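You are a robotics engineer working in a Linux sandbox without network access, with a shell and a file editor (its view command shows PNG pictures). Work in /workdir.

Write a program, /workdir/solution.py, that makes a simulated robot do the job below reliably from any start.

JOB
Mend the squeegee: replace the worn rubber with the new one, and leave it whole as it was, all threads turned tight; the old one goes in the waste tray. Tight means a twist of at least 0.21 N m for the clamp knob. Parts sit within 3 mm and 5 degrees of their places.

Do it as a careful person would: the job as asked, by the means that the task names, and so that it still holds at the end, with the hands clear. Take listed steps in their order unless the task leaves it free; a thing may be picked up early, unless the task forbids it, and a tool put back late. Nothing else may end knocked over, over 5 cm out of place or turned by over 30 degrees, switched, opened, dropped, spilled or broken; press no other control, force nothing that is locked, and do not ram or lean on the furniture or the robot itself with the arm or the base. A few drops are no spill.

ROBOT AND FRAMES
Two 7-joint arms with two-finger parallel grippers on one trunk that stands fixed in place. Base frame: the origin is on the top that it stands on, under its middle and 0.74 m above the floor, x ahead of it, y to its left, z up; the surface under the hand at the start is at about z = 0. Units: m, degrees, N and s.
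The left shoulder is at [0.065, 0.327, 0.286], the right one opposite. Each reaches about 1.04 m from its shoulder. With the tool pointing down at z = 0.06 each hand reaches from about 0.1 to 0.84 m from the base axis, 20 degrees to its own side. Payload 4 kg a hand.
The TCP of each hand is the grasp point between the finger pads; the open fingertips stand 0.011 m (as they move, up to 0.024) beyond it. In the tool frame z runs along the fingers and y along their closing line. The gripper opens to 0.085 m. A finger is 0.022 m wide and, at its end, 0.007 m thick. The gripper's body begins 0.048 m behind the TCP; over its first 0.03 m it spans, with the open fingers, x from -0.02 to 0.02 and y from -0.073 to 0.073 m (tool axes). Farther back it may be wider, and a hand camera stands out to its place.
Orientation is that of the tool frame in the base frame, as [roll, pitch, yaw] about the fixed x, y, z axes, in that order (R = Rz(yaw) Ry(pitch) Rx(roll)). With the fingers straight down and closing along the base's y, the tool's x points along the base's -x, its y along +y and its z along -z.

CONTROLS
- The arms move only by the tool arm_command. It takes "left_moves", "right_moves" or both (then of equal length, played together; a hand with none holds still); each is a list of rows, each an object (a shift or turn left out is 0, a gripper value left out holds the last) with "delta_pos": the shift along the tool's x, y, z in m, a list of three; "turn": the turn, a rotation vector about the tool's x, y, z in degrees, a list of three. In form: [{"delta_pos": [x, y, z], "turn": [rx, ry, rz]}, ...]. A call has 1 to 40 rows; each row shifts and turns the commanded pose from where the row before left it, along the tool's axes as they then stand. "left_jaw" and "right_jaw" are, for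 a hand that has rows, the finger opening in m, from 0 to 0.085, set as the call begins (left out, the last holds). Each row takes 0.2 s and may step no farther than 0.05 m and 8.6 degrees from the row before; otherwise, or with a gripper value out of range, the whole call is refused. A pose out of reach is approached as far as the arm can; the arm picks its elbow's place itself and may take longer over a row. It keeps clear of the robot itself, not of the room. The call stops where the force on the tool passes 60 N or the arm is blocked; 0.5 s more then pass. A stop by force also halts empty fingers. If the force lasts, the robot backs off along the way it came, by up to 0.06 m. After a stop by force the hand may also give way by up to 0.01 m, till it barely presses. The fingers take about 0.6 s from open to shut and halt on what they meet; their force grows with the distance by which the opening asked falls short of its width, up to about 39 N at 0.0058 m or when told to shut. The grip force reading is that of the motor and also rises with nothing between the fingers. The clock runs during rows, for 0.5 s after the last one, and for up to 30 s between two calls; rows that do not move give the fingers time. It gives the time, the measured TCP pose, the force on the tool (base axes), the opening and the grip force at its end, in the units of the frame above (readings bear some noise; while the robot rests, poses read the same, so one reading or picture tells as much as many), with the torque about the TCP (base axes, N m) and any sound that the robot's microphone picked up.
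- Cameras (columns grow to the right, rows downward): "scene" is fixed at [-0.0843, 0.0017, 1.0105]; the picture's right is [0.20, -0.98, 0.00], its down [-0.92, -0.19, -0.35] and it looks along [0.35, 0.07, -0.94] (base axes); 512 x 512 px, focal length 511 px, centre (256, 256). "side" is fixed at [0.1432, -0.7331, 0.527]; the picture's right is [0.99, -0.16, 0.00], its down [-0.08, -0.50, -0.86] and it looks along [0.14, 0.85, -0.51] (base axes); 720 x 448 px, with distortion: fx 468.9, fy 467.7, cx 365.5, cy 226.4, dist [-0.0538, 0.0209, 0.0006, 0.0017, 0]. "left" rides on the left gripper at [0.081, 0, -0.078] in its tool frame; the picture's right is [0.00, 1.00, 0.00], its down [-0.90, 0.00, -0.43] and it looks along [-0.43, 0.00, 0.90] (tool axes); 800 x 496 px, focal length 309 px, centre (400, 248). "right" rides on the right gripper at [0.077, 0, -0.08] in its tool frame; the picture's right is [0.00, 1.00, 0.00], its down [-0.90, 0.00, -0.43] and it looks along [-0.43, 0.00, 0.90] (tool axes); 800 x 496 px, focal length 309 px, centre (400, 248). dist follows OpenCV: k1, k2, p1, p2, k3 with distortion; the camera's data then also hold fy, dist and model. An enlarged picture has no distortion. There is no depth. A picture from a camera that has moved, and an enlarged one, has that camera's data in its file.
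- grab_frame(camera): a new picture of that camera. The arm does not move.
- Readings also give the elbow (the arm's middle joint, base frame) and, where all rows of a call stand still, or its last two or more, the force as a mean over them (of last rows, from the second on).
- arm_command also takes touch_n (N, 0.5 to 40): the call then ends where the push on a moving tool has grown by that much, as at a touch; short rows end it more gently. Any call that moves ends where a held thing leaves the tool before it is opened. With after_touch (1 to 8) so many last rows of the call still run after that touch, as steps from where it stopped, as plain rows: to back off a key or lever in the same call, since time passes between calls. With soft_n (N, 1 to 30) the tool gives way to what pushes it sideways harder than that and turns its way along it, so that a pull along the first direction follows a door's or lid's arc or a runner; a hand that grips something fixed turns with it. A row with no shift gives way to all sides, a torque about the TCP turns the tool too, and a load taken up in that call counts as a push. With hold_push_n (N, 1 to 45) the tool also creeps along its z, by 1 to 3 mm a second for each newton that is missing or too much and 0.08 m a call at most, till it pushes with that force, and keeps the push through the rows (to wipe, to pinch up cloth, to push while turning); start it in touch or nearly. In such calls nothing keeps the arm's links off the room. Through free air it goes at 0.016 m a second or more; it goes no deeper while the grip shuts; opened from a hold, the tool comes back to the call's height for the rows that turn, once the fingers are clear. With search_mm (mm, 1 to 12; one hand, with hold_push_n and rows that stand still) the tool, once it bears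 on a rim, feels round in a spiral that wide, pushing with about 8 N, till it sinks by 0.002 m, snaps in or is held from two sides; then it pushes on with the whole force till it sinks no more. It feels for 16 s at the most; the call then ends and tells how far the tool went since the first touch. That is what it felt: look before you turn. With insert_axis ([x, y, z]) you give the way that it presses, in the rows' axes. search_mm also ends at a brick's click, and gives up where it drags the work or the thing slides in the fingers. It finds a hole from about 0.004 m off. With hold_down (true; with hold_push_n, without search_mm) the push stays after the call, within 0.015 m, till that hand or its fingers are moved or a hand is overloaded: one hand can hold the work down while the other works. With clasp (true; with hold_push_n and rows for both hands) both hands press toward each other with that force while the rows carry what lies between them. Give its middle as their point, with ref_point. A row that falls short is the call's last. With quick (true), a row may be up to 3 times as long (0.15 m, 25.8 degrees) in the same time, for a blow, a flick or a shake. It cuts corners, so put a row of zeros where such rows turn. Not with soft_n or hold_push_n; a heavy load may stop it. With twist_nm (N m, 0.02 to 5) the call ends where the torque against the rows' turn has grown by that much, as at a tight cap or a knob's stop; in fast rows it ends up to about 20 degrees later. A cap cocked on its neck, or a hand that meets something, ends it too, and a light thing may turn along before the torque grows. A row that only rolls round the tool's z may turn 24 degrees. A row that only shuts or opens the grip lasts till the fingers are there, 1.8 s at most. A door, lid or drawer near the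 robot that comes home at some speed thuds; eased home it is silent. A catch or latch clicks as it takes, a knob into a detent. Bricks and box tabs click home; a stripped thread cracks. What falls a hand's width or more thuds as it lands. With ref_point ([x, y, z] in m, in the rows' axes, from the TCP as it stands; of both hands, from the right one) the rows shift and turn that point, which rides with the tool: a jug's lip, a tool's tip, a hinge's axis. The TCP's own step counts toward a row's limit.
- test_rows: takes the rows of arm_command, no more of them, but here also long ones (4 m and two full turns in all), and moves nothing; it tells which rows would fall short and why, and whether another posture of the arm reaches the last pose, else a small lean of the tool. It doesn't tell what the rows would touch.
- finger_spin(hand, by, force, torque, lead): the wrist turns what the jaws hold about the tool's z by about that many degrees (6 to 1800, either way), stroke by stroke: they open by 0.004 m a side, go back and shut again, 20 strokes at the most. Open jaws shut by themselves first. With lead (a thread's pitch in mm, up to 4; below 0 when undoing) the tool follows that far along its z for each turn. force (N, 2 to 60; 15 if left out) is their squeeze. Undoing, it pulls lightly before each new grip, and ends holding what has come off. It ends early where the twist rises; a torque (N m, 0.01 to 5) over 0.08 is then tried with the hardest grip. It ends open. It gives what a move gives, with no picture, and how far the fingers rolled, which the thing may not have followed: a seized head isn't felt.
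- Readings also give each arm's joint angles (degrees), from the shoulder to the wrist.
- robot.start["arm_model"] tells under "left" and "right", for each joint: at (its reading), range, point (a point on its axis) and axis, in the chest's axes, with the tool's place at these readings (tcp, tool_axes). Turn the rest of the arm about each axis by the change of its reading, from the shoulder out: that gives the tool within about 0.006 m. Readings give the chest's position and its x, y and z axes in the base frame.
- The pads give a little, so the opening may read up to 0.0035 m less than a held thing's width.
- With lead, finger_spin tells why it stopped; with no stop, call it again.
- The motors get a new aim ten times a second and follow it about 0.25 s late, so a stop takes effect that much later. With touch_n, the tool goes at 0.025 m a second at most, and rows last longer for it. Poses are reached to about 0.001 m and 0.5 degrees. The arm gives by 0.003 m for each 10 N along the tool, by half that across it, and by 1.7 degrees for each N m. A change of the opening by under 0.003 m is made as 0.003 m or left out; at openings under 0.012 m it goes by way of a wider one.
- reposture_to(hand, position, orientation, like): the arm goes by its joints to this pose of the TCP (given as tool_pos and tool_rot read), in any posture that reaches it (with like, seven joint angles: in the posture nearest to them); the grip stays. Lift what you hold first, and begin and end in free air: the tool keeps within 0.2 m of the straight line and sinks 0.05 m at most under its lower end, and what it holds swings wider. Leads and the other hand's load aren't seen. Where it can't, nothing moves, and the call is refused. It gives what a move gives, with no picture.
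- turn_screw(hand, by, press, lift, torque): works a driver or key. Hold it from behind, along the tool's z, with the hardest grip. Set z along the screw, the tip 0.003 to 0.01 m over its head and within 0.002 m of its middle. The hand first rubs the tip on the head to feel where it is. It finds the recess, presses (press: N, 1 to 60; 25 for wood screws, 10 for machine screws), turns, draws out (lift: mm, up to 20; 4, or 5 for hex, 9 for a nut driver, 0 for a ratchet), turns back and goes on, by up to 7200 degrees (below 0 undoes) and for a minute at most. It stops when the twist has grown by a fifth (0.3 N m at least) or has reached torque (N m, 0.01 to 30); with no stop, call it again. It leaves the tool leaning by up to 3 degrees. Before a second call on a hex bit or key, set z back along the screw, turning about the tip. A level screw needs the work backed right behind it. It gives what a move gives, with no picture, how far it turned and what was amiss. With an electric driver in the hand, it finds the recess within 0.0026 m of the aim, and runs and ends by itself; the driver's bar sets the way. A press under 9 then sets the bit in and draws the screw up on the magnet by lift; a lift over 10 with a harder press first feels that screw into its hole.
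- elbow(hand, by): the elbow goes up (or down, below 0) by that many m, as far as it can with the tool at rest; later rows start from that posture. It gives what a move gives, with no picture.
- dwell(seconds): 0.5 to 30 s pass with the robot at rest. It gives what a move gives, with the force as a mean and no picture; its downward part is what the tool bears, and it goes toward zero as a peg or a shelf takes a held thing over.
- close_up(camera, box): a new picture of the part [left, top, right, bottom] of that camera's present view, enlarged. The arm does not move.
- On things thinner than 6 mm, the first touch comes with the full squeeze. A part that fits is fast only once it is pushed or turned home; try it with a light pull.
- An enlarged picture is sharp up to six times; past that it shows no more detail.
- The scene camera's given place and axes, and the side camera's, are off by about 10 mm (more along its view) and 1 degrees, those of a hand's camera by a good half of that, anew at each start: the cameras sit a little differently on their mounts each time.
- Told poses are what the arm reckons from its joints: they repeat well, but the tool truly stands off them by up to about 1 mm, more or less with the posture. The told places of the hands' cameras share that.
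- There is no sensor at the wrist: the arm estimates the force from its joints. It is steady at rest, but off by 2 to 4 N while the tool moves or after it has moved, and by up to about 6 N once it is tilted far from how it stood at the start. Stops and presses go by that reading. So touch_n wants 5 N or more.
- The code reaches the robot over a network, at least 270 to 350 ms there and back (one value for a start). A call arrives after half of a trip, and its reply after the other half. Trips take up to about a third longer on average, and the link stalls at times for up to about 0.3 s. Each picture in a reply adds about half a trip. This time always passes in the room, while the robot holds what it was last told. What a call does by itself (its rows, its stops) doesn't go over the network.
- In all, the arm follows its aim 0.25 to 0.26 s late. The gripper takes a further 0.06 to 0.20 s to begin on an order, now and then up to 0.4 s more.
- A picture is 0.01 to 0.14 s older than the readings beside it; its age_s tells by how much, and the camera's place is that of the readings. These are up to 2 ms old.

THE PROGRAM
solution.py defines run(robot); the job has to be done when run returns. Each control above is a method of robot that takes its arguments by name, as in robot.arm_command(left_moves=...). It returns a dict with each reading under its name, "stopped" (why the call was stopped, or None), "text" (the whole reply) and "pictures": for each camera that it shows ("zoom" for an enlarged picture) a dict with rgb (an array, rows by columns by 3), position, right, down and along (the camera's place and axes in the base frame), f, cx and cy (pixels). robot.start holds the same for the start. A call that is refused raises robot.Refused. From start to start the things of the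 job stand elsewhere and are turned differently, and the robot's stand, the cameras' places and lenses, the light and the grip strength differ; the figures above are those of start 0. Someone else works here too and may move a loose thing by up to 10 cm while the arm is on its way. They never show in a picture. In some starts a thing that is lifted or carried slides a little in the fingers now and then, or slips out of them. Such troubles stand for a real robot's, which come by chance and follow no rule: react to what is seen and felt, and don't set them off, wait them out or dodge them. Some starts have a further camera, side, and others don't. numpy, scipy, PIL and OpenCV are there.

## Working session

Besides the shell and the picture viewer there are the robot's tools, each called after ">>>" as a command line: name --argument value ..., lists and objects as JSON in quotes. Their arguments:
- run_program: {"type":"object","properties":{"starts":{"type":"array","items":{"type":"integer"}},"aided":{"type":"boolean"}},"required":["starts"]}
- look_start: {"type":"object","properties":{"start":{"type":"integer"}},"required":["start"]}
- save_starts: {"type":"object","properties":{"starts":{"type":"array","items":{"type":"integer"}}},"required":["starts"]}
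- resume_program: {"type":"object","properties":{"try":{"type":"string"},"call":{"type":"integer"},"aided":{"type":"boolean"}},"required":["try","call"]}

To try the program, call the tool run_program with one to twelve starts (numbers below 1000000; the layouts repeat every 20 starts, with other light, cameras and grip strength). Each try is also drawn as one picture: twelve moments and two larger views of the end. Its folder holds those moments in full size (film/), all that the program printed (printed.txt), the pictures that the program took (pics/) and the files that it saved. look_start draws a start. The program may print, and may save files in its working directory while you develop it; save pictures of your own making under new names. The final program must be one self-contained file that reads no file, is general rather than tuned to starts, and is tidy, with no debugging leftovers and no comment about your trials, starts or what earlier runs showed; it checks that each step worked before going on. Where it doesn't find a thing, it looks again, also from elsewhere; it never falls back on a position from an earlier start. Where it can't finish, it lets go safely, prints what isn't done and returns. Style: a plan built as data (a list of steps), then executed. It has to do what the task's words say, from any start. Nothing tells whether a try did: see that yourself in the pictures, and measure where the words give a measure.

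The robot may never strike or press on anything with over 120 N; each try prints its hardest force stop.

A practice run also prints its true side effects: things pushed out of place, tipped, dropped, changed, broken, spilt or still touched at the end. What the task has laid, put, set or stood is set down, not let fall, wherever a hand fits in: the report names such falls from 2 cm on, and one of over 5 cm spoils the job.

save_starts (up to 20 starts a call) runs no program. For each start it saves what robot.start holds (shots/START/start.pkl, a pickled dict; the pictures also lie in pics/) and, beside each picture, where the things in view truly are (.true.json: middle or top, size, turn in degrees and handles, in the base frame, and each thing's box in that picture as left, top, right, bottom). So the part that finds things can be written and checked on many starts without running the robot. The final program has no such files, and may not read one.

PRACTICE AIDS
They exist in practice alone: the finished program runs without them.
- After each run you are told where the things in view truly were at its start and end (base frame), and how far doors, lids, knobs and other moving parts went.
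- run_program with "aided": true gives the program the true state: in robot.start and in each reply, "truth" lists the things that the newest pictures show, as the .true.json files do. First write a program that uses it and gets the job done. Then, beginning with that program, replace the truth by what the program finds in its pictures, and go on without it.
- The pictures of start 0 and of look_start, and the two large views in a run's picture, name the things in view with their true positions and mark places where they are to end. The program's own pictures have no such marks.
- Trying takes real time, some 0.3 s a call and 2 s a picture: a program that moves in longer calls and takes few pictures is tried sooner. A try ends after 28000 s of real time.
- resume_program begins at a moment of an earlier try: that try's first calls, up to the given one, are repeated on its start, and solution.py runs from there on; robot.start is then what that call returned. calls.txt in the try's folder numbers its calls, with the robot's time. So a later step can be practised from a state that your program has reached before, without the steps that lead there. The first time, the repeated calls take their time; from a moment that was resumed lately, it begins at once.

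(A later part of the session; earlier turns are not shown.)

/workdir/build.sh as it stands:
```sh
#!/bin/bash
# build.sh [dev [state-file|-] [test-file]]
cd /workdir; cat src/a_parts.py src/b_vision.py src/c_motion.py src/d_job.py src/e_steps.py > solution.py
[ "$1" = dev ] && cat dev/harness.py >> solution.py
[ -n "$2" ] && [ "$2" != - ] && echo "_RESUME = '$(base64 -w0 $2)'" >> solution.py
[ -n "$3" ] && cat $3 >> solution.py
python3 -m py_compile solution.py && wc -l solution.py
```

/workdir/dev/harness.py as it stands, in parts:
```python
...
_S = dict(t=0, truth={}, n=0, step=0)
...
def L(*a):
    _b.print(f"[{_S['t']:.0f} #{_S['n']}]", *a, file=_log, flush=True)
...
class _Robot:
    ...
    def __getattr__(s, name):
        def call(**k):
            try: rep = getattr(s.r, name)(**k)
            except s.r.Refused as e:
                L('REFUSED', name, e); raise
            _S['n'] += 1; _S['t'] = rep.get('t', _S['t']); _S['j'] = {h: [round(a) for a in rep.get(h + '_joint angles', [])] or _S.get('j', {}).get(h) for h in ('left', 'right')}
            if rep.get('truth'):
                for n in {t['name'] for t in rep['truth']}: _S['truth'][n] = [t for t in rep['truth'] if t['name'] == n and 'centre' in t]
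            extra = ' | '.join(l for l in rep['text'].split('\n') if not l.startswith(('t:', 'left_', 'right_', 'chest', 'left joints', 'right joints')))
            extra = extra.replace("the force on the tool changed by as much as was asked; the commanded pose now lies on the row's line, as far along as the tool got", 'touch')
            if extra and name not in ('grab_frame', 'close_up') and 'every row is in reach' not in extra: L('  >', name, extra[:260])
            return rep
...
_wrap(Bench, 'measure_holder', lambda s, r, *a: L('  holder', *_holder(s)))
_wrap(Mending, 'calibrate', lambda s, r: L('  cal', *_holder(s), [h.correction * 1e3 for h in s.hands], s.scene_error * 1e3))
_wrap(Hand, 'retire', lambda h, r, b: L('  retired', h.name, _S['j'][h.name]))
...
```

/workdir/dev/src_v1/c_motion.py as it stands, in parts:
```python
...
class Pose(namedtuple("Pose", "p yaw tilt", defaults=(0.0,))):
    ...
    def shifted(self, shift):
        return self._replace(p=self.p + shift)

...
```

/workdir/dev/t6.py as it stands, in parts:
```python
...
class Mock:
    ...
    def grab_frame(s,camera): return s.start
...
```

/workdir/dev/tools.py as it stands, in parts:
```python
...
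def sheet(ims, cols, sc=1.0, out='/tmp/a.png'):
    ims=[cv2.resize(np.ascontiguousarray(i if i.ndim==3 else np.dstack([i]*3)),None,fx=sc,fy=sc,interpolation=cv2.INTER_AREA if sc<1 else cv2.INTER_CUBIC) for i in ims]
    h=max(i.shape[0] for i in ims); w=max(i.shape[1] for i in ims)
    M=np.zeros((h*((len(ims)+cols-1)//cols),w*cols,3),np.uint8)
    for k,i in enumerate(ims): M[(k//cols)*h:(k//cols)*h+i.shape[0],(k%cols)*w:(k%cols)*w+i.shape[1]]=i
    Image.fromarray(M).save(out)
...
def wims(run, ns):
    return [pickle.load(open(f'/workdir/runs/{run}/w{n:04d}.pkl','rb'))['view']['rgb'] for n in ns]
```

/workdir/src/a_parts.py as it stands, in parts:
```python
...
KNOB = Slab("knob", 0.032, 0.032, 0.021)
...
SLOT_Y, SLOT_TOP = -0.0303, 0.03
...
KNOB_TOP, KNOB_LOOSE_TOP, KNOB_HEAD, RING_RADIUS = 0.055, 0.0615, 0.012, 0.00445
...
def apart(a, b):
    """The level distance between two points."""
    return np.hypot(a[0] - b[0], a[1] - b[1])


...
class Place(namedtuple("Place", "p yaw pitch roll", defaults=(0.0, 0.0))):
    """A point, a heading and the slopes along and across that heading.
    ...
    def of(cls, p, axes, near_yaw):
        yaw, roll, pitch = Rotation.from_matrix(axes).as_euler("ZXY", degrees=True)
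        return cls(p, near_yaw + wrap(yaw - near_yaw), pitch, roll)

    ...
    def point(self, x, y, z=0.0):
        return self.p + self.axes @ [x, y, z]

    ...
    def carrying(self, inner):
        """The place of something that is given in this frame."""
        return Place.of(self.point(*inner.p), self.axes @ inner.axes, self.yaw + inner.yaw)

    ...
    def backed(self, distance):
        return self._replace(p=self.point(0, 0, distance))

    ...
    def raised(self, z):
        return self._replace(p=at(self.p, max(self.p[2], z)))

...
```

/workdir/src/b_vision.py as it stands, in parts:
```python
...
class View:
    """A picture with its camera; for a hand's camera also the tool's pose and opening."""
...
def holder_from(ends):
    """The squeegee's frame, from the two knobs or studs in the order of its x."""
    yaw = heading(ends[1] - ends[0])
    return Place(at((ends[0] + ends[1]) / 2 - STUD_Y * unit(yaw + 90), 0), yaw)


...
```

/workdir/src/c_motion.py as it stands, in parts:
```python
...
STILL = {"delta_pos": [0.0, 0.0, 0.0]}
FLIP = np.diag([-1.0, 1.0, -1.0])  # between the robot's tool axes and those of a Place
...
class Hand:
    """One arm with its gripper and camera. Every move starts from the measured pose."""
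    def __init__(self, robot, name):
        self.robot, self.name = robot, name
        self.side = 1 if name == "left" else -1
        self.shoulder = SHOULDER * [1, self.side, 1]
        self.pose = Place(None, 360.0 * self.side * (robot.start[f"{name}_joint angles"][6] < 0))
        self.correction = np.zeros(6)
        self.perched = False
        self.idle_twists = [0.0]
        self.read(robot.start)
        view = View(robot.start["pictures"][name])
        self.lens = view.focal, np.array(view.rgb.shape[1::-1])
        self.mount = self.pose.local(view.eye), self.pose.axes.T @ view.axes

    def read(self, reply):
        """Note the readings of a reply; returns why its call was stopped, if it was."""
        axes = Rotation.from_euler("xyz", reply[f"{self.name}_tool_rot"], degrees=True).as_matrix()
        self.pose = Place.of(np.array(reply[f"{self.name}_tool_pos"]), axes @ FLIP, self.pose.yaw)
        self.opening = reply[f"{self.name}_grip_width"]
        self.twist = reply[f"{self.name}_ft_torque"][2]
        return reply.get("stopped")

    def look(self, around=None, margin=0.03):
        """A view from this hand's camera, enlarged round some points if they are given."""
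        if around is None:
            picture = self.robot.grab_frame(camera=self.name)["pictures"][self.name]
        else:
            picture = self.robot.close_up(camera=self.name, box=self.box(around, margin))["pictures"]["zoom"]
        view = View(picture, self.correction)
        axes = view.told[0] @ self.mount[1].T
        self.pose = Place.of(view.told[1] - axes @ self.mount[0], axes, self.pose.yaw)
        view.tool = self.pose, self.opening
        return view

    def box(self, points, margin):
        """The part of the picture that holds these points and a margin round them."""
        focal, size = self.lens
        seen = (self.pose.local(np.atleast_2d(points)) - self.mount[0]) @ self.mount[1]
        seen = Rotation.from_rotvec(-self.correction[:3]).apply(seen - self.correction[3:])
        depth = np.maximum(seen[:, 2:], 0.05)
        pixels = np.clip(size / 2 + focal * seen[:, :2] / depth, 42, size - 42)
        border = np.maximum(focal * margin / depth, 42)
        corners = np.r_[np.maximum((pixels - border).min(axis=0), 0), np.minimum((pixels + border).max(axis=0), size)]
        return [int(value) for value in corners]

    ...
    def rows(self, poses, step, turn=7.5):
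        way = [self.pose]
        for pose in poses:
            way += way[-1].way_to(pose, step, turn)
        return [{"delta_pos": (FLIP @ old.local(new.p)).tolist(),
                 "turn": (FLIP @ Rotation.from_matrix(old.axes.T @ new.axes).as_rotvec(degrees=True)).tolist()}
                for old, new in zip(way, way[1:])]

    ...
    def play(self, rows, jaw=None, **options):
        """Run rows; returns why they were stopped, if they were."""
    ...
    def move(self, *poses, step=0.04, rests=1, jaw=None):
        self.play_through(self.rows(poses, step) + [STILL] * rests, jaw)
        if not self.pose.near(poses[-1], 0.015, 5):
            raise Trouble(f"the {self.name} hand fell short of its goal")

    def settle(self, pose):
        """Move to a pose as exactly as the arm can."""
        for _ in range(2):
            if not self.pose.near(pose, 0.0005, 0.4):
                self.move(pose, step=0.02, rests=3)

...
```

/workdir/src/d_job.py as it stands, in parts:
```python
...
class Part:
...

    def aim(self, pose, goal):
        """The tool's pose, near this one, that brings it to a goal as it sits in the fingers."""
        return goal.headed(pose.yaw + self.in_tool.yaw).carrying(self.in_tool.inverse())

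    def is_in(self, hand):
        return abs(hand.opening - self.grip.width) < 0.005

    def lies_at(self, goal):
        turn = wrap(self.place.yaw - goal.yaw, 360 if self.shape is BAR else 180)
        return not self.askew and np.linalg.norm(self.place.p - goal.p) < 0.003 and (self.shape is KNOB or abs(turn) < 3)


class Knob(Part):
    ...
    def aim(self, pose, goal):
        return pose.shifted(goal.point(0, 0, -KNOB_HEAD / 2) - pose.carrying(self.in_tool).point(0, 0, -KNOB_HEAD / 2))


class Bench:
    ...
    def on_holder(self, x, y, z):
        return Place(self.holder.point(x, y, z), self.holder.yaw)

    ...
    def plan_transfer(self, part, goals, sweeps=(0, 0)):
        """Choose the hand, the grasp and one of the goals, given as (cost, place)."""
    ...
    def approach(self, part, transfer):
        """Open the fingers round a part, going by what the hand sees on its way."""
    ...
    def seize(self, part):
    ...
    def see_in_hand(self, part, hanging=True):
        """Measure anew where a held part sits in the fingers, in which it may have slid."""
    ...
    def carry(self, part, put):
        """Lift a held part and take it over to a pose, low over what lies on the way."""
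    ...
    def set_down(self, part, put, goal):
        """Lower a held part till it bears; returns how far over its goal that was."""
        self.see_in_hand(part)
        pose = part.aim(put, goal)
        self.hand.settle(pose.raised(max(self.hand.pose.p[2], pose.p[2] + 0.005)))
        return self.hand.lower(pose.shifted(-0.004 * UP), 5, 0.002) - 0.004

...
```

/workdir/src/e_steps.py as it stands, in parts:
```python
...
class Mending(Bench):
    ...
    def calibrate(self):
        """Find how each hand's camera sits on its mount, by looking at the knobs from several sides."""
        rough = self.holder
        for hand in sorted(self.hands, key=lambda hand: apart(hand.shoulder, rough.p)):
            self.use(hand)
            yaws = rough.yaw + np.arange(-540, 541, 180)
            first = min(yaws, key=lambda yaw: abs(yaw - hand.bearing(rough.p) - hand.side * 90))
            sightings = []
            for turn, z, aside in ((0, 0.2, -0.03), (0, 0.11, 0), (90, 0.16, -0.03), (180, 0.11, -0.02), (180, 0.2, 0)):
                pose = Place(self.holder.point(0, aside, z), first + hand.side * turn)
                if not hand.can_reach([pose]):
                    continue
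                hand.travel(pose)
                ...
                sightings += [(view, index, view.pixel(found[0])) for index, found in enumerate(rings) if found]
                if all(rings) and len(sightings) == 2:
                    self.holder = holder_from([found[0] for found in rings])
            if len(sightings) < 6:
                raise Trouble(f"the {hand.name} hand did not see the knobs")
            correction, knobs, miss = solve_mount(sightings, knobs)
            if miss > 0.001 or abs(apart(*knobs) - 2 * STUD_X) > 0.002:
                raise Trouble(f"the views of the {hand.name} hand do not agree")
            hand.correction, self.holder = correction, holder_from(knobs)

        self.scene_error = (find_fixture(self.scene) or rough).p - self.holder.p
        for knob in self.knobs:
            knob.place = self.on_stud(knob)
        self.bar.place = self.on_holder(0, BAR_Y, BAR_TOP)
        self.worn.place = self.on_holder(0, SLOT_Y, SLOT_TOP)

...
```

```bash
cd /workdir && python3 - <<'EOF'
import re
p='src/c_motion.py'; s=open(p).read()
s=s.replace('''        self.correction = np.zeros(6)
        self.perched = False''','''        self.correction, self.offset = np.zeros(6), np.zeros(3)
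        self.perched = False''')
s=s.replace('''Place.of(np.array(reply[f"{self.name}_tool_pos"]), axes @ FLIP, self.pose.yaw)''','''Place.of(reply[f"{self.name}_tool_pos"] - self.offset, axes @ FLIP, self.pose.yaw)''')
old=s[s.index('        if around is None:\n            picture'):s.index('    def box(self')]
new='''        self.read(self.robot.dwell(seconds=0.5))
        if around is None:
            picture = self.robot.grab_frame(camera=self.name)["pictures"][self.name]
        else:
            picture = self.robot.close_up(camera=self.name, box=self.box(around, margin))["pictures"]["zoom"]
        # The camera is placed by the arm's reading at rest, so that what it sees is what the hand meets.
        view = View({**picture, "position": self.pose.point(*self.mount[0])}, self.correction)
        view.tool = self.pose, self.opening
        return view

'''
s=s.replace(old,new)
open(p,'w').write(s)
p='src/e_steps.py'; s=open(p).read()
s=s.replace('''        rough = self.holder
        for hand in sorted(self.hands, key=lambda hand: apart(hand.shoulder, rough.p)):
''','''        rough, first_seen = self.holder, None
        for hand in sorted(self.hands, key=lambda hand: apart(hand.shoulder, rough.p)):
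''')
s=s.replace('''            hand.correction, self.holder = correction, holder_from(knobs)
''','''            # Each arm reckons its place a little differently; the first one sets the frame for both.
            self.holder = first_seen = first_seen or holder_from(knobs)
            hand.correction, hand.offset = correction, hand.offset + holder_from(knobs).p - self.holder.p
''')
open(p,'w').write(s)
p='src/d_job.py'; s=open(p).read()
s=s.replace('''        return not self.askew and np.linalg.norm(self.place.p - goal.p) < 0.003 and (self.shape is KNOB or abs(turn) < 3)
''','''        return not self.askew and np.linalg.norm(self.place.p - goal.p) < 0.003 and abs(turn) < 3
''')
s=s.replace('''    def aim(self, pose, goal):
        return pose.shifted(goal.point(0, 0, -KNOB_HEAD / 2) - pose.carrying(self.in_tool).point(0, 0, -KNOB_HEAD / 2))
''','''    def aim(self, pose, goal):
        return pose.shifted(goal.point(0, 0, -KNOB_HEAD / 2) - pose.carrying(self.in_tool).point(0, 0, -KNOB_HEAD / 2))

    def lies_at(self, goal):
        return not self.askew and np.linalg.norm(self.place.p - goal.p) < 0.0045
''')
open(p,'w').write(s)
p='dev/harness.py'; s=open(p).read()
s=s.replace("[h.correction * 1e3 for h in s.hands], s.scene_error * 1e3","[(h.name, h.correction * 1e3, h.offset * 1e3) for h in s.hands], s.scene_error * 1e3")
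s=s.replace("_S['n'] += 1; _S['t']","_S['rep'] = rep; _S['n'] += 1; _S['t']")
open(p,'w').write(s)
EOF
cat > /tmp/test_ins.py <<'EOF'

Hand.offset = np.zeros(3)
def _TEST(job):
    part = job.new
    goal = job.on_holder(0, SLOT_Y, SLOT_TOP)
    transfer = job.plan_transfer(part, [(0, goal)])
    job.approach(part, transfer); job.seize(part); job.carry(part, part.aim(transfer.put, goal))
    job.see_in_hand(part)
    hand = job.hand
    pose = part.aim(transfer.put, goal)
    F = lambda: (np.array(_S['rep'][hand.name + '_force']), np.array(_S['rep'][hand.name + '_ft_torque']) * 10, [(t['centre'], t['yaw'], t.get('tilt')) for t in _S['truth']['new rubber']], _S['j'][hand.name])
    for dx, dy in ((0, 0), (0, -0.0015), (0, 0.0015)):
        p2 = pose.shifted(goal.axes @ [dx, dy, 0])
        hand.settle(p2.backed(0.02))
        L('try', dx, dy)
        for h in (0.016, 0.013, 0.011, 0.009, 0.007, 0.005, 0.003, 0.001, 0, -0.001):
            hand.play(hand.rows([p2.backed(h)], 0.002) + [STILL] * 3, touch_n=20)
            L(' h', h, (hand.pose.p - p2.p) * 1e3, *F())
            if h in (0.007, 0): hand.look()
        hand.move(p2.backed(0.02), step=0.006)
EOF
./build.sh dev runs/014_start14/state0229.z /tmp/test_ins.py
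```

```text
1565 solution.py
```

>>> resume_program --try "runs/014_start14" --call 229 --aided true

```text
start 14: the program ran to its end; ended at 634 s after 74 calls; force stops 0; side effects: sq new is still touched; picture: runs/016_start14/film.png
truly, at the start (base frame, m): new rubber middle [0.262, 0.215, 0.019], turned -80.0 degrees; clamp bar middle [0.214, -0.04, 0.04], turned -90.0 degrees; clamp knob middle [0.228, 0.026, 0.045], turned -90.0 degrees; clamp knob middle [0.228, -0.106, 0.045], turned -90.0 degrees; worn rubber middle [0.19, -0.04, 0.025], turned -90.0 degrees; waste top [0.244, -0.355, 0.004], turned -89.0 degrees; carton middle [0.57, -0.5, 0.04], turned -85.0 degrees; squeegee leaflet middle [0.454, -0.063, 0.133], turned -91.0 degrees; squeegee holder middle [0.22, -0.04, 0.032], turned -90.0 degrees; ribbed rest middle [0.262, 0.215, 0.007], turned -80.0 degrees; waste tray middle [0.244, -0.355, 0.015], turned -89.0 degrees
truly, at the end (base frame, m): new rubber middle [0.189, -0.039, 0.039], turned -89.0 degrees; clamp bar middle [0.11, -0.129, 0.011], turned -90.0 degrees; clamp knob middle [0.097, 0.132, 0.011], turned 48.0 degrees; clamp knob middle [0.156, 0.181, 0.011], turned 44.0 degrees; worn rubber middle [0.243, -0.354, 0.009], turned -89.0 degrees; waste top [0.244, -0.356, 0.004], turned -89.0 degrees; squeegee holder middle [0.22, -0.041, 0.032], turned -90.0 degrees; squeegee leaflet middle [0.454, -0.063, 0.133], turned -91.0 degrees; ribbed rest middle [0.262, 0.216, 0.007], turned -80.0 degrees; waste tray middle [0.244, -0.356, 0.015], turned -89.0 degrees
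real 131 robot 633.5
```

```bash
cd /workdir && cut -c1-260 runs/016_start14/log.txt; ls runs/016_start14
```

```text
[519 #234]   retired left [-20, 1, 57, 96, -1, 83, 62]
[519 #235]   choose right cost 6.5 ([256.0, 224.0, 36.0], -79, 0, 0) ([188.0, -31.0, 42.0], -90, 0, 0)
[534 #243]   sight new rubber at [262.7 214.2  24. ] ypr -79.7 0.0 0.0 ERR [ 0.7 -0.8 -0. ] 0.3 tilt 0
[538 #245]   lower [-0.8 -0.  -0.2] [ 0.1  0.1 -0.3] [58, 56, -23, 73, 23, 55, 15]
[542 #248]   in hand w=0.0476 [  9.1   0.2 -12.2] [-0.  -0.3 -0. ] new rubber at [262.9 213.6  24.5] ypr -79.6 -0.1 -0.3 ERR [ 0.8 -1.4  0.5] 0.4 tilt 0
[551 #252]   in hand w=0.0476 [  9.    0.2 -12.6] [-0.  -0.3 -0. ] new rubber at [188.  -38.2  57.1] ypr -90.3 -0.1 0.3 ERR [ 0.  -1.2  0.1] -0.3 tilt 1
[554 #254]   settle [ 0.3  0.6 -0.6] [-0.1 -0.4 -0. ]
[554 #254] try 0 0
[556 #255]  h 0.016 [-0.4 -0.4 16.5] [-0.3 -1.3 -0.6] [ 2.7 -0.5  0.4] [([0.188, -0.039, 0.041], -90.0, 0)] [52, 30, -20, 128, 23, 25, 0]
[558 #256]  h 0.013 [-0.3 -0.1 12.9] [-0.3 -1.  -0.9] [ 1.2 -0.2  0.2] [([0.187, -0.038, 0.038], -90.0, 1)] [53, 30, -19, 128, 23, 24, -1]
[560 #257]  h 0.011 [-0.   0.  10.6] [-0.1 -1.  -1. ] [ 0.8 -0.5  0.8] [([0.188, -0.038, 0.035], -90.0, 1)] [53, 31, -18, 128, 24, 24, -1]
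[561 #258]  h 0.009 [-0.  -0.3  8.8] [-0.2 -0.9 -1. ] [ 0.8 -0.9 -0.2] [([0.188, -0.038, 0.034], -90.0, 0)] [52, 31, -19, 128, 23, 24, 0]
[563 #259]  h 0.007 [0.4 0.1 7.3] [-0.1 -0.7 -1.1] [ 1.8 -0.9 -0.6] [([0.188, -0.038, 0.032], -90.0, 1)] [53, 31, -18, 128, 24, 23, -1]
[567 #262]  h 0.005 [-0.2 -0.5  5.2] [ 0.  -0.3 -0.8] [0.  0.3 0. ] [([0.188, -0.039, 0.03], -90.0, 1)] [54, 32, -18, 128, 24, 23, -1]
[569 #263]  h 0.003 [ 0.4 -0.5  4. ] [ 1.5 -2.5  1.7] [ 2.7 -0.3  0.9] [([0.188, -0.038, 0.029], -90.0, 1)] [53, 32, -18, 129, 24, 22, -1]
[571 #264]  h 0.001 [ 0.4 -0.4  2.6] [ 0.8 -4.1  7.7] [ 4.1  1.1 -0.1] [([0.188, -0.039, 0.027], -90.0, 1)] [53, 32, -18, 128, 24, 22, -1]
[572 #265]  h 0 [ 0.3 -0.4  2.5] [ 2.  -6.  13.3] [3.2 1.2 0.4] [([0.188, -0.039, 0.027], -90.0, 1)] [53, 32, -18, 128, 24, 22, -1]
[576 #268]  h -0.001 [ 0.3 -0.5  2.3] [ 0.1 -8.4 22. ] [1.5 1.4 0.4] [([0.188, -0.039, 0.027], -90.0, 1)] [53, 32, -18, 128, 24, 23, -1]
[581 #271]   settle [-0.  -0.2 -0.4] [-0.1 -0.3 -0.2]
[581 #271] try 0 -0.0015
[583 #272]  h 0.016 [-0.   0.1 16.3] [-0.6 -1.1 -1.1] [ 1.8 -0.6 -0.4] [([0.186, -0.038, 0.041], -90.0, 2)] [52, 30, -19, 128, 23, 25, 0]
[585 #273]  h 0.013 [ 0.1  0.1 13. ] [-0.8 -0.9 -1.5] [ 1.1 -1.6  0.8] [([0.186, -0.038, 0.038], -90.0, 2)] [53, 30, -19, 128, 23, 24, -1]
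[587 #274]  h 0.011 [-0.3  0.  11. ] [-1.1 -1.1 -1.6] [ 1.1 -1.8  0.2] [([0.186, -0.038, 0.036], -90.0, 1)] [53, 31, -19, 128, 23, 24, 0]
[589 #275]  h 0.009 [ 0.4 -0.2  9.2] [-0.6 -1.7 -1.6] [ 2.2 -1.2 -0.9] [([0.187, -0.038, 0.034], -90.0, 2)] [53, 31, -18, 128, 24, 23, -1]
[591 #276]  h 0.007 [ 0.5 -0.1  7.8] [ 1.1 -1.9  1. ] [-0.5 -2.6  1.5] [([0.187, -0.038, 0.032], -90.0, 1)] [53, 31, -19, 128, 24, 24, 0]
[594 #279]  h 0.005 [0.4 0.4 5.5] [ 2.4 -1.5  5.2] [-3.4  0.3  2.8] [([0.187, -0.038, 0.03], -90.0, 0)] [53, 32, -18, 128, 24, 24, -1]
[596 #280]  h 0.003 [0.4 0.1 5.2] [ 3.8 -2.1  9.8] [-2.7 -0.4  2.1] [([0.187, -0.038, 0.03], -90.0, 0)] [53, 31, -18, 129, 24, 22, -1]
[598 #281]  h 0.001 [ 1.  -0.4  4.5] [ 3.8 -5.6 19.6] [-0.7  1.3  3.4] [([0.187, -0.038, 0.029], -90.0, 0)] [54, 31, -17, 129, 25, 21, -1]
[600 #282]  h 0 [ 1.3 -0.4  2.3] [ 4.6 -8.7 27.4] [ 4.3 -7.4  4.9] [([0.188, -0.039, 0.027], -90.0, 1)] [54, 32, -17, 129, 25, 21, -2]
[604 #285]  h -0.001 [ 1.4 -0.8  1.3] [ 8.3 -8.7 31.4] [-0.6 -3.5  3.3] [([0.188, -0.039, 0.027], -90.0, 1)] [54, 32, -17, 129, 25, 22, -2]
[609 #288]   settle [-0.2 -0.5  0.7] [-0.2 -0.1  0.2]
[609 #288] try 0 0.0015
[611 #289]  h 0.016 [ 0.1  0.2 15.4] [-0.4 -0.9 -0.7] [ 2.1 -1.1  0.5] [([0.19, -0.038, 0.041], -89.0, 2)] [51, 30, -20, 128, 23, 25, 1]
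[613 #290]  h 0.013 [ 0.7 -0.1 12.9] [ 0.2 -0.3 -0.8] [0.9 0.6 0.3] [([0.19, -0.039, 0.038], -89.0, 2)] [52, 31, -19, 128, 23, 25, 0]
[615 #291]  h 0.011 [ 0.3 -0.2 11.2] [ 0.3 -0.6 -0.4] [1.2 0.3 0.5] [([0.19, -0.039, 0.036], -89.0, 2)] [52, 31, -19, 128, 23, 24, 0]
[617 #292]  h 0.009 [-0.   0.1  9. ] [ 0.4 -1.  -0.4] [ 0.5 -0.2  0.9] [([0.189, -0.038, 0.034], -89.0, 2)] [52, 31, -19, 128, 24, 24, 0]
[619 #293]  h 0.007 [-0.4 -0.1  6.7] [ 0.1 -1.6 -0.7] [ 1.9 -0.1  1.2] [([0.189, -0.039, 0.032], -89.0, 2)] [53, 31, -18, 128, 24, 22, -1]
[622 #296]  h 0.005 [-0.3 -0.1  5.2] [-0.1 -1.2 -1.1] [ 2.4 -0.2  0.5] [([0.189, -0.039, 0.031], -89.0, 2)] [54, 32, -18, 128, 24, 23, -1]
[624 #297]  h 0.003 [ 0.3 -0.3  3.4] [-0.9 -1.  -1.1] [ 1.6 -1.2  0.6] [([0.19, -0.038, 0.029], -89.0, 2)] [53, 32, -18, 128, 24, 23, -1]
[626 #298]  h 0.001 [0.5 0.  2.1] [-1.  -0.9  3.6] [-0.6 -0.3  0.4] [([0.19, -0.038, 0.027], -89.0, 2)] [53, 32, -18, 128, 24, 23, -1]
[628 #299]  h 0 [ 0.5 -0.1  2.1] [-1.4 -1.9  8.4] [-0.7 -0.6  0.3] [([0.19, -0.038, 0.027], -89.0, 2)] [53, 32, -17, 128, 24, 23, -1]
[632 #302]  h -0.001 [ 0.5 -0.3  2. ] [-0.7 -4.  16.6] [-2.  -2.  -1.6] [([0.19, -0.039, 0.027], -89.0, 1)] [53, 32, -18, 128, 24, 23, -1]
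calls.txt
film
film.png
log.txt
pics
printed.txt
solution.py
w0243.pkl
w0248.pkl
w0252.pkl
w0261.pkl
w0267.pkl
w0278.pkl
w0284.pkl
w0295.pkl
w0301.pkl
```

```bash
cd /workdir/dev && python3 -c "
from tools import *
ims=wims('016_start14',[267,301])
sheet([i[150:496,100:700] for i in ims],1,1.6)
"; cd ..; for r in 012_start0 013_start7 013_start18 014_start11 014_start12 014_start3; do echo $r; awk '/## 8\./,/## 9\./' runs/$r/log.txt | grep -E "lower|in hand|sight|##  " | cut -c1-200 | head -14; done
```

```text
012_start0
[475 #226]   sight new rubber at [199.5 389.8  23. ] ypr -66.1 -0.1 -0.1 ASKEW ERR [ 0.5 -0.2 -1. ] -0.1 tilt 0
[479 #230]   sight new rubber at [199.5 389.6  23. ] ypr -66.0 -0.1 -0.2 ASKEW ERR [ 0.5 -0.4 -1. ] -0.0 tilt 0
[484 #232]   lower [ 0.3  0.  -0.1] [ 0.1 -0.2  0. ]
[487 #235]   in hand w=0.048 [  9.7  -0.4 -15.3] [-0.1 -9.8  0.1] new rubber at [199.  390.7  19. ] ypr -66.0 -0.2 -0.2 ASKEW ERR [ 0.   0.6 -5. ] 0.0 tilt 0
[494 #238]   in hand w=0.048 [  9.6  -0.5 -15.6] [-0.  -9.8  0. ] new rubber at [289.6 109.4  50.9] ypr -89.9 0.2 -0.4 ASKEW ERR [-0.4  1.5 -5.1] 0.1 tilt 0
[501 #241]   lower [-0.4 -0.5  5. ] [ 0.3  0.3 -0.4]
[508 #247]   sight new rubber at [289.5 107.2  32.7] ypr -89.3 -1.6 1.2 ASKEW ERR [-0.4  0.1 -0.3] 0.7 tilt 2
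[508 #247] ##    the new rubber does not lie in its seat
[518 #256]   sight new rubber at [289.8 107.4  32.1] ypr -89.4 -1.8 1.0 ASKEW ERR [-0.1  0.2 -0.9] 0.6 tilt 2
[522 #258]   lower [-0.4  0.3 -0.2] [0.  0.3 0. ]
[526 #261]   in hand w=0.048 [  7.9  -0.4 -14.3] [ 0.1 -0.7 -0. ] new rubber at [289.6 108.2  28.8] ypr -89.2 -2.1 0.9 ASKEW ERR [-0.3  1.1 -4.2] 0.8 tilt 2
[529 #264]   in hand w=0.048 [  7.8  -0.5 -14.9] [ 0.  -0.6 -0. ] new rubber at [290.3 108.7  50.9] ypr -89.7 -0.1 0.1 ASKEW ERR [ 0.3  0.6 -5.1] 0.3 tilt 1
[533 #265]   lower [0.1 1.  0.5] [-0.  -0.2  0.2]
[536 #268]   sight new rubber at [290.7 109.2  29.7] ypr -89.9 0.2 0.2 ASKEW ERR [ 0.7  0.2 -0.3] 0.1 tilt 0
013_start7
[407 #175]   sight new rubber at [358.5 -88.3  24. ] ypr 10.3 0.0 0.0 ERR [ 1.5  0.7 -0. ] 0.3 tilt 0
[411 #177]   lower [-0.   0.4 -0.4] [-0.2 -0.1  0. ]
[412 #179]   in hand w=0.0477 [  8.4   0.1 -12.3] [180.2  -0.5   0.1] new rubber at [357.5 -88.3  24.2] ypr 10.3 -0.3 0.1 ERR [ 0.6 -0.3  0.2] 0.3 tilt 0
[419 #182]   in hand w=0.0477 [  8.3   0.2 -12.2] [180.2  -0.2   0. ] new rubber at [590.9 -10.3  51.8] ypr -0.2 0.3 -0.0 ERR [ 0.9 -0.3  0.8] -0.2 tilt 0
[424 #183]   lower [0.5 0.2 4.3] [ 0.3  0.1 -0. ]
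[427 #186]   sight new rubber at [591.3 -10.1  30. ] ypr 0.3 0.0 0.0 ERR [ 1.3 -0.1 -0. ] 0.3 tilt 0
013_start18
[482 #228]   sight new rubber at [276.6 335.9  24. ] ypr -85.1 0.0 0.0 ERR [-0.4  0.9 -0. ] 0.9 tilt 0
[486 #230]   lower [-0.3  0.1 -0.3] [-0.   0.   0.2]
[488 #232]   in hand w=0.0479 [ 11.8   0.2 -12.2] [  0.1 -10.1   0. ] new rubber at [276.5 334.8  24. ] ypr -85.1 -0.1 0.2 ERR [-0.5 -0.2  0. ] -0.1 tilt 0
[496 #236]   in hand w=0.0479 [ 11.7   0.2 -12.6] [  0.1 -10.1   0. ] new rubber at [290.3  11.2  50.6] ypr -89.4 0.1 -0.2 ERR [-0.7  0.2 -0.4] 0.6 tilt 0
[504 #239]   lower [ 0.2 -0.8  4.3] [-0.2 -0.1  0.2]
[507 #242]   sight new rubber at [289.7  11.   30. ] ypr -89.8 0.0 0.0 ERR [-0.3  1.  -0. ] 0.2 tilt 0
014_start11
[490 #228]   sight new rubber at [248.1 231.3  24. ] ypr -99.2 0.0 0.0 ERR [ 0.1  0.3 -0. ] -0.2 tilt 0
[494 #230]   lower [-0.2  0.5 -0.2] [-0.3 -0.3  0. ] [73, 55, 3, 70, -3, 55, 11]
[496 #232]   in hand w=0.048 [  8.4   0.2 -12.3] [0.3 0.2 0. ] new rubber at [248.  231.1  23.8] ypr -99.3 0.0 0.1 ERR [-0.   0.1 -0.2] -0.3 tilt 0
[504 #236]   in hand w=0.048 [  8.4   0.2 -12.3] [0.3 0.2 0. ] new rubber at [340.8 -92.   50.9] ypr -89.9 0.2 0.2 ERR [-0.2 -0.  -0.1] 0.1 tilt 0
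[511 #239]   lower [0.2 1.3 6.6] [ 0.  -0.3 -0. ] [41, 34, -1, 120, 2, 27, 46]
[514 #242]   sight new rubber at [339.9 -90.5  30. ] ypr -89.9 0.0 0.0 ERR [-0.1  0.5 -0. ] 0.1 tilt 0
014_start12
[430 #215]   sight new rubber at [391.8 245.2  24. ] ypr -127.9 0.0 0.0 ERR [-1.2 -1.8 -0. ] -0.9 tilt 0
[434 #217]   lower [-0.  -0.2  0. ] [0.1 0.3 0.1] [7, 34, -11, 126, 16, 22, 97]
[435 #219]   in hand w=0.0481 [  9.6  -0.7 -13.4] [-180.2    0.3    0. ] new rubber at [392.3 246.2  23. ] ypr -128.0 0.1 0.0 ERR [-0.7 -0.8 -1. ] -0.0 tilt 0
[444 #223]   in hand w=0.0481 [  9.4  -0.6 -13.9] [-180.3    0.3   -0. ] new rubber at [336.2 -90.2  56.2] ypr -90.5 -0.0 0.2 ERR [-0.8 -1.2 -0.8] -0.5 tilt 0
[452 #226]   lower [ 0.3 -0.4  2.2] [-0.2  0.1  0.1] [58, 45, 1, 92, -2, 42, 35]
[454 #229]   sight new rubber at [338.2 -91.7  30. ] ypr -90.4 0.0 0.0 ERR [-0.8 -1.7 -0. ] -0.4 tilt 0
014_start3
[469 #211]   sight new rubber at [309.7 434.   24. ] ypr -79.2 0.0 0.0 ERR [ 1.7 -1.  -0. ] -0.2 tilt 0
[473 #213]   lower [ 0.1 -0.3 -0.2] [0.  0.3 0.2] [-26, 30, 7, 137, -38, 22, 149]
[475 #215]   in hand w=0.0477 [ 14.   -0.9 -12.3] [-180.    10.2    0. ] new rubber at [311.5 435.1  24.3] ypr -79.2 -0.1 -0.1 ERR [1.5 0.  0.3] -0.2 tilt 0
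[483 #219]   in hand w=0.0477 [ 14.   -0.8 -12.6] [-180.2    9.4   -0. ] new rubber at [341.2 109.2  51.2] ypr -89.6 -0.7 0.1 ERR [2.2 0.2 0.2] -0.6 tilt 1
[492 #223]   lower [-0.2 -0.7  9.1] [-0.1  0.2 -0.2] [39, 31, 8, 128, -37, 20, 92]
[494 #225]   in hand w=0.0477 [ 14.1  -0.9 -12.6] [-180.2    9.1   -0. ] new rubber at [340.2 108.3  51.4] ypr -90.1 -0.0 0.1 ERR [2.2 0.3 0.4] -0.1 tilt 0
[502 #229]   lower [-0.2 -0.5  9.5] [-0.1  0.2 -0.2] [39, 31, 8, 128, -36, 20, 91]
[504 #231]   in hand w=0.0477 [ 14.1  -0.9 -12.6] [-180.2    8.9    0. ] new rubber at [340.3 108.1  50.9] ypr -90.0 0.1 0.2 ERR [2.3 0.1 0.9] -0.0 tilt 0
[512 #235]   lower [-0.  -0.3  9.5] [-0.3  0.4 -0.2] [39, 31, 7, 128, -35, 20, 90]
[514 #237]   in hand w=0.0477 [ 14.2  -0.9 -12.5] [-180.2    8.6    0. ] new rubber at [340.4 107.8  50.8] ypr -90.2 -0.3 -0.3 ERR [2.4 0.8 0.8] -0.2 tilt 1
[522 #241]   lower [ 0.1 -1.2  9.9] [-0.5  0.2 -0.2] [39, 31, 7, 127, -34, 20, 89]
[523 #243]   in hand w=0.0477 [ 14.2  -0.9 -12.7] [-180.2    8.5    0.1] new rubber at [340.3 108.4  51.2] ypr -90.3 -0.4 0.3 ERR [2.3 0.4 0.2] -0.3 tilt 0
[533 #248]   lower [ 0.9 -0.3  9.2] [-0.1  0.3  0.4] [38, 31, 7, 127, -33, 21, 88]
[535 #250]   in hand w=0.0477 [ 14.1  -0.9 -12.9] [-180.3    8.1    0. ] new rubber at [340.8 108.1  51.2] ypr -90.1 -0.2 -0.5 ERR [1.7 0.1 0.2] -0.1 tilt 1
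```

View /tmp/a.png

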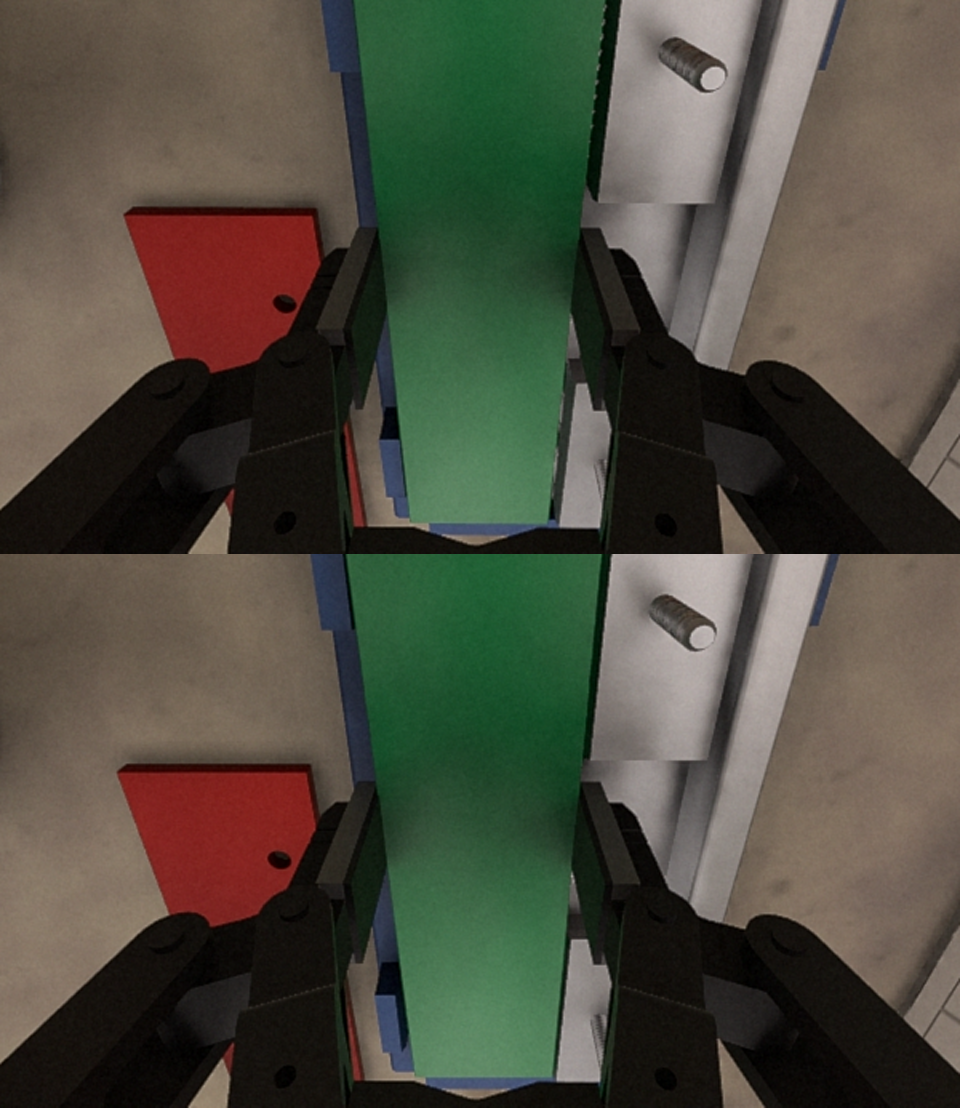

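```bash
cd /workdir && cat > /tmp/test_ins.py <<'EOF'

Hand.offset = np.zeros(3)
def _TEST(job):
    part = job.new
    goal = job.on_holder(0, SLOT_Y, SLOT_TOP)
    transfer = job.plan_transfer(part, [(0, goal)])
    job.approach(part, transfer); job.seize(part); job.carry(part, part.aim(transfer.put, goal))
    goal = Place(np.array([0.1905, -0.0408, SLOT_TOP]), -90.0)
    hand = job.hand
    F = lambda: (np.array(_S['rep'][hand.name + '_force']), np.array(_S['rep'][hand.name + '_ft_torque']) * 10, [(t['centre'], t['yaw'], t.get('tilt')) for n in ('new rubber', 'squeegee holder') for t in _S['truth'][n]])
    height = hand.pose.p[2]
    for mode in ('rub', 'search'):
      for dx, dy in ((0, 0), (2, 0), (-2, 0), (0, -2), (0, 2.5), (2, 2), (-2, -2)):
        g = goal._replace(p=goal.point(dx * 1e-3, dy * 1e-3))
        left = job.set_down(part, transfer.put, g)
        p0 = part.aim(transfer.put, goal)
        L('TRY', mode, dx, dy, 'left', round(left * 1e3, 1), *F())
        if mode == 'search':
            hand.play([STILL] * 3, hold_push_n=8, search_mm=3)
        else:
            r = 0.002
            way = [(r, 0), (r, r), (-r, r), (-r, -r), (r, -r), (0, 0)]
            rows, last = [], (0, 0)
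            for w in way:
                n = int(max(abs(w[0] - last[0]), abs(w[1] - last[1])) / 0.00101) + 1
                rows += [{"delta_pos": [(w[0] - last[0]) / n, (w[1] - last[1]) / n, 0.0]}] * n; last = w
            hand.play([STILL] * 2 + rows + [STILL] * 2, hold_push_n=6)
        L('  AFTER', (hand.pose.p - p0.p) * 1e3, *F())
        hand.move(hand.pose.raised(height), step=0.006)
EOF
./build.sh dev runs/014_start14/state0229.z /tmp/test_ins.py
```

```text
1574 solution.py
```

>>> resume_program --try "runs/014_start14" --call 229 --aided true

```text
start 14: the program ran to its end; ended at 841 s after 128 calls; force stops 0; side effects: sq new is still touched; picture: runs/017_start14/film.png
truly, at the start (base frame, m): new rubber middle [0.262, 0.215, 0.019], turned -80.0 degrees; clamp bar middle [0.214, -0.04, 0.04], turned -90.0 degrees; clamp knob middle [0.228, 0.026, 0.045], turned -90.0 degrees; clamp knob middle [0.228, -0.106, 0.045], turned -90.0 degrees; worn rubber middle [0.19, -0.04, 0.025], turned -90.0 degrees; waste top [0.244, -0.355, 0.004], turned -89.0 degrees; carton middle [0.57, -0.5, 0.04], turned -85.0 degrees; squeegee leaflet middle [0.454, -0.063, 0.133], turned -91.0 degrees; squeegee holder middle [0.22, -0.04, 0.032], turned -90.0 degrees; ribbed rest middle [0.262, 0.215, 0.007], turned -80.0 degrees; waste tray middle [0.244, -0.355, 0.015], turned -89.0 degrees
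truly, at the end (base frame, m): new rubber middle [0.191, -0.041, 0.055], turned -91.0 degrees; clamp bar middle [0.11, -0.129, 0.011], turned -90.0 degrees; clamp knob middle [0.097, 0.132, 0.011], turned 48.0 degrees; clamp knob middle [0.156, 0.181, 0.011], turned 44.0 degrees; worn rubber middle [0.243, -0.354, 0.009], turned -89.0 degrees; waste top [0.244, -0.356, 0.004], turned -89.0 degrees; squeegee holder middle [0.221, -0.039, 0.032], turned -90.0 degrees; squeegee leaflet middle [0.454, -0.063, 0.133], turned -91.0 degrees; ribbed rest middle [0.262, 0.216, 0.007], turned -80.0 degrees; waste tray middle [0.244, -0.356, 0.015], turned -89.0 degrees
real 369 robot 840.5
```

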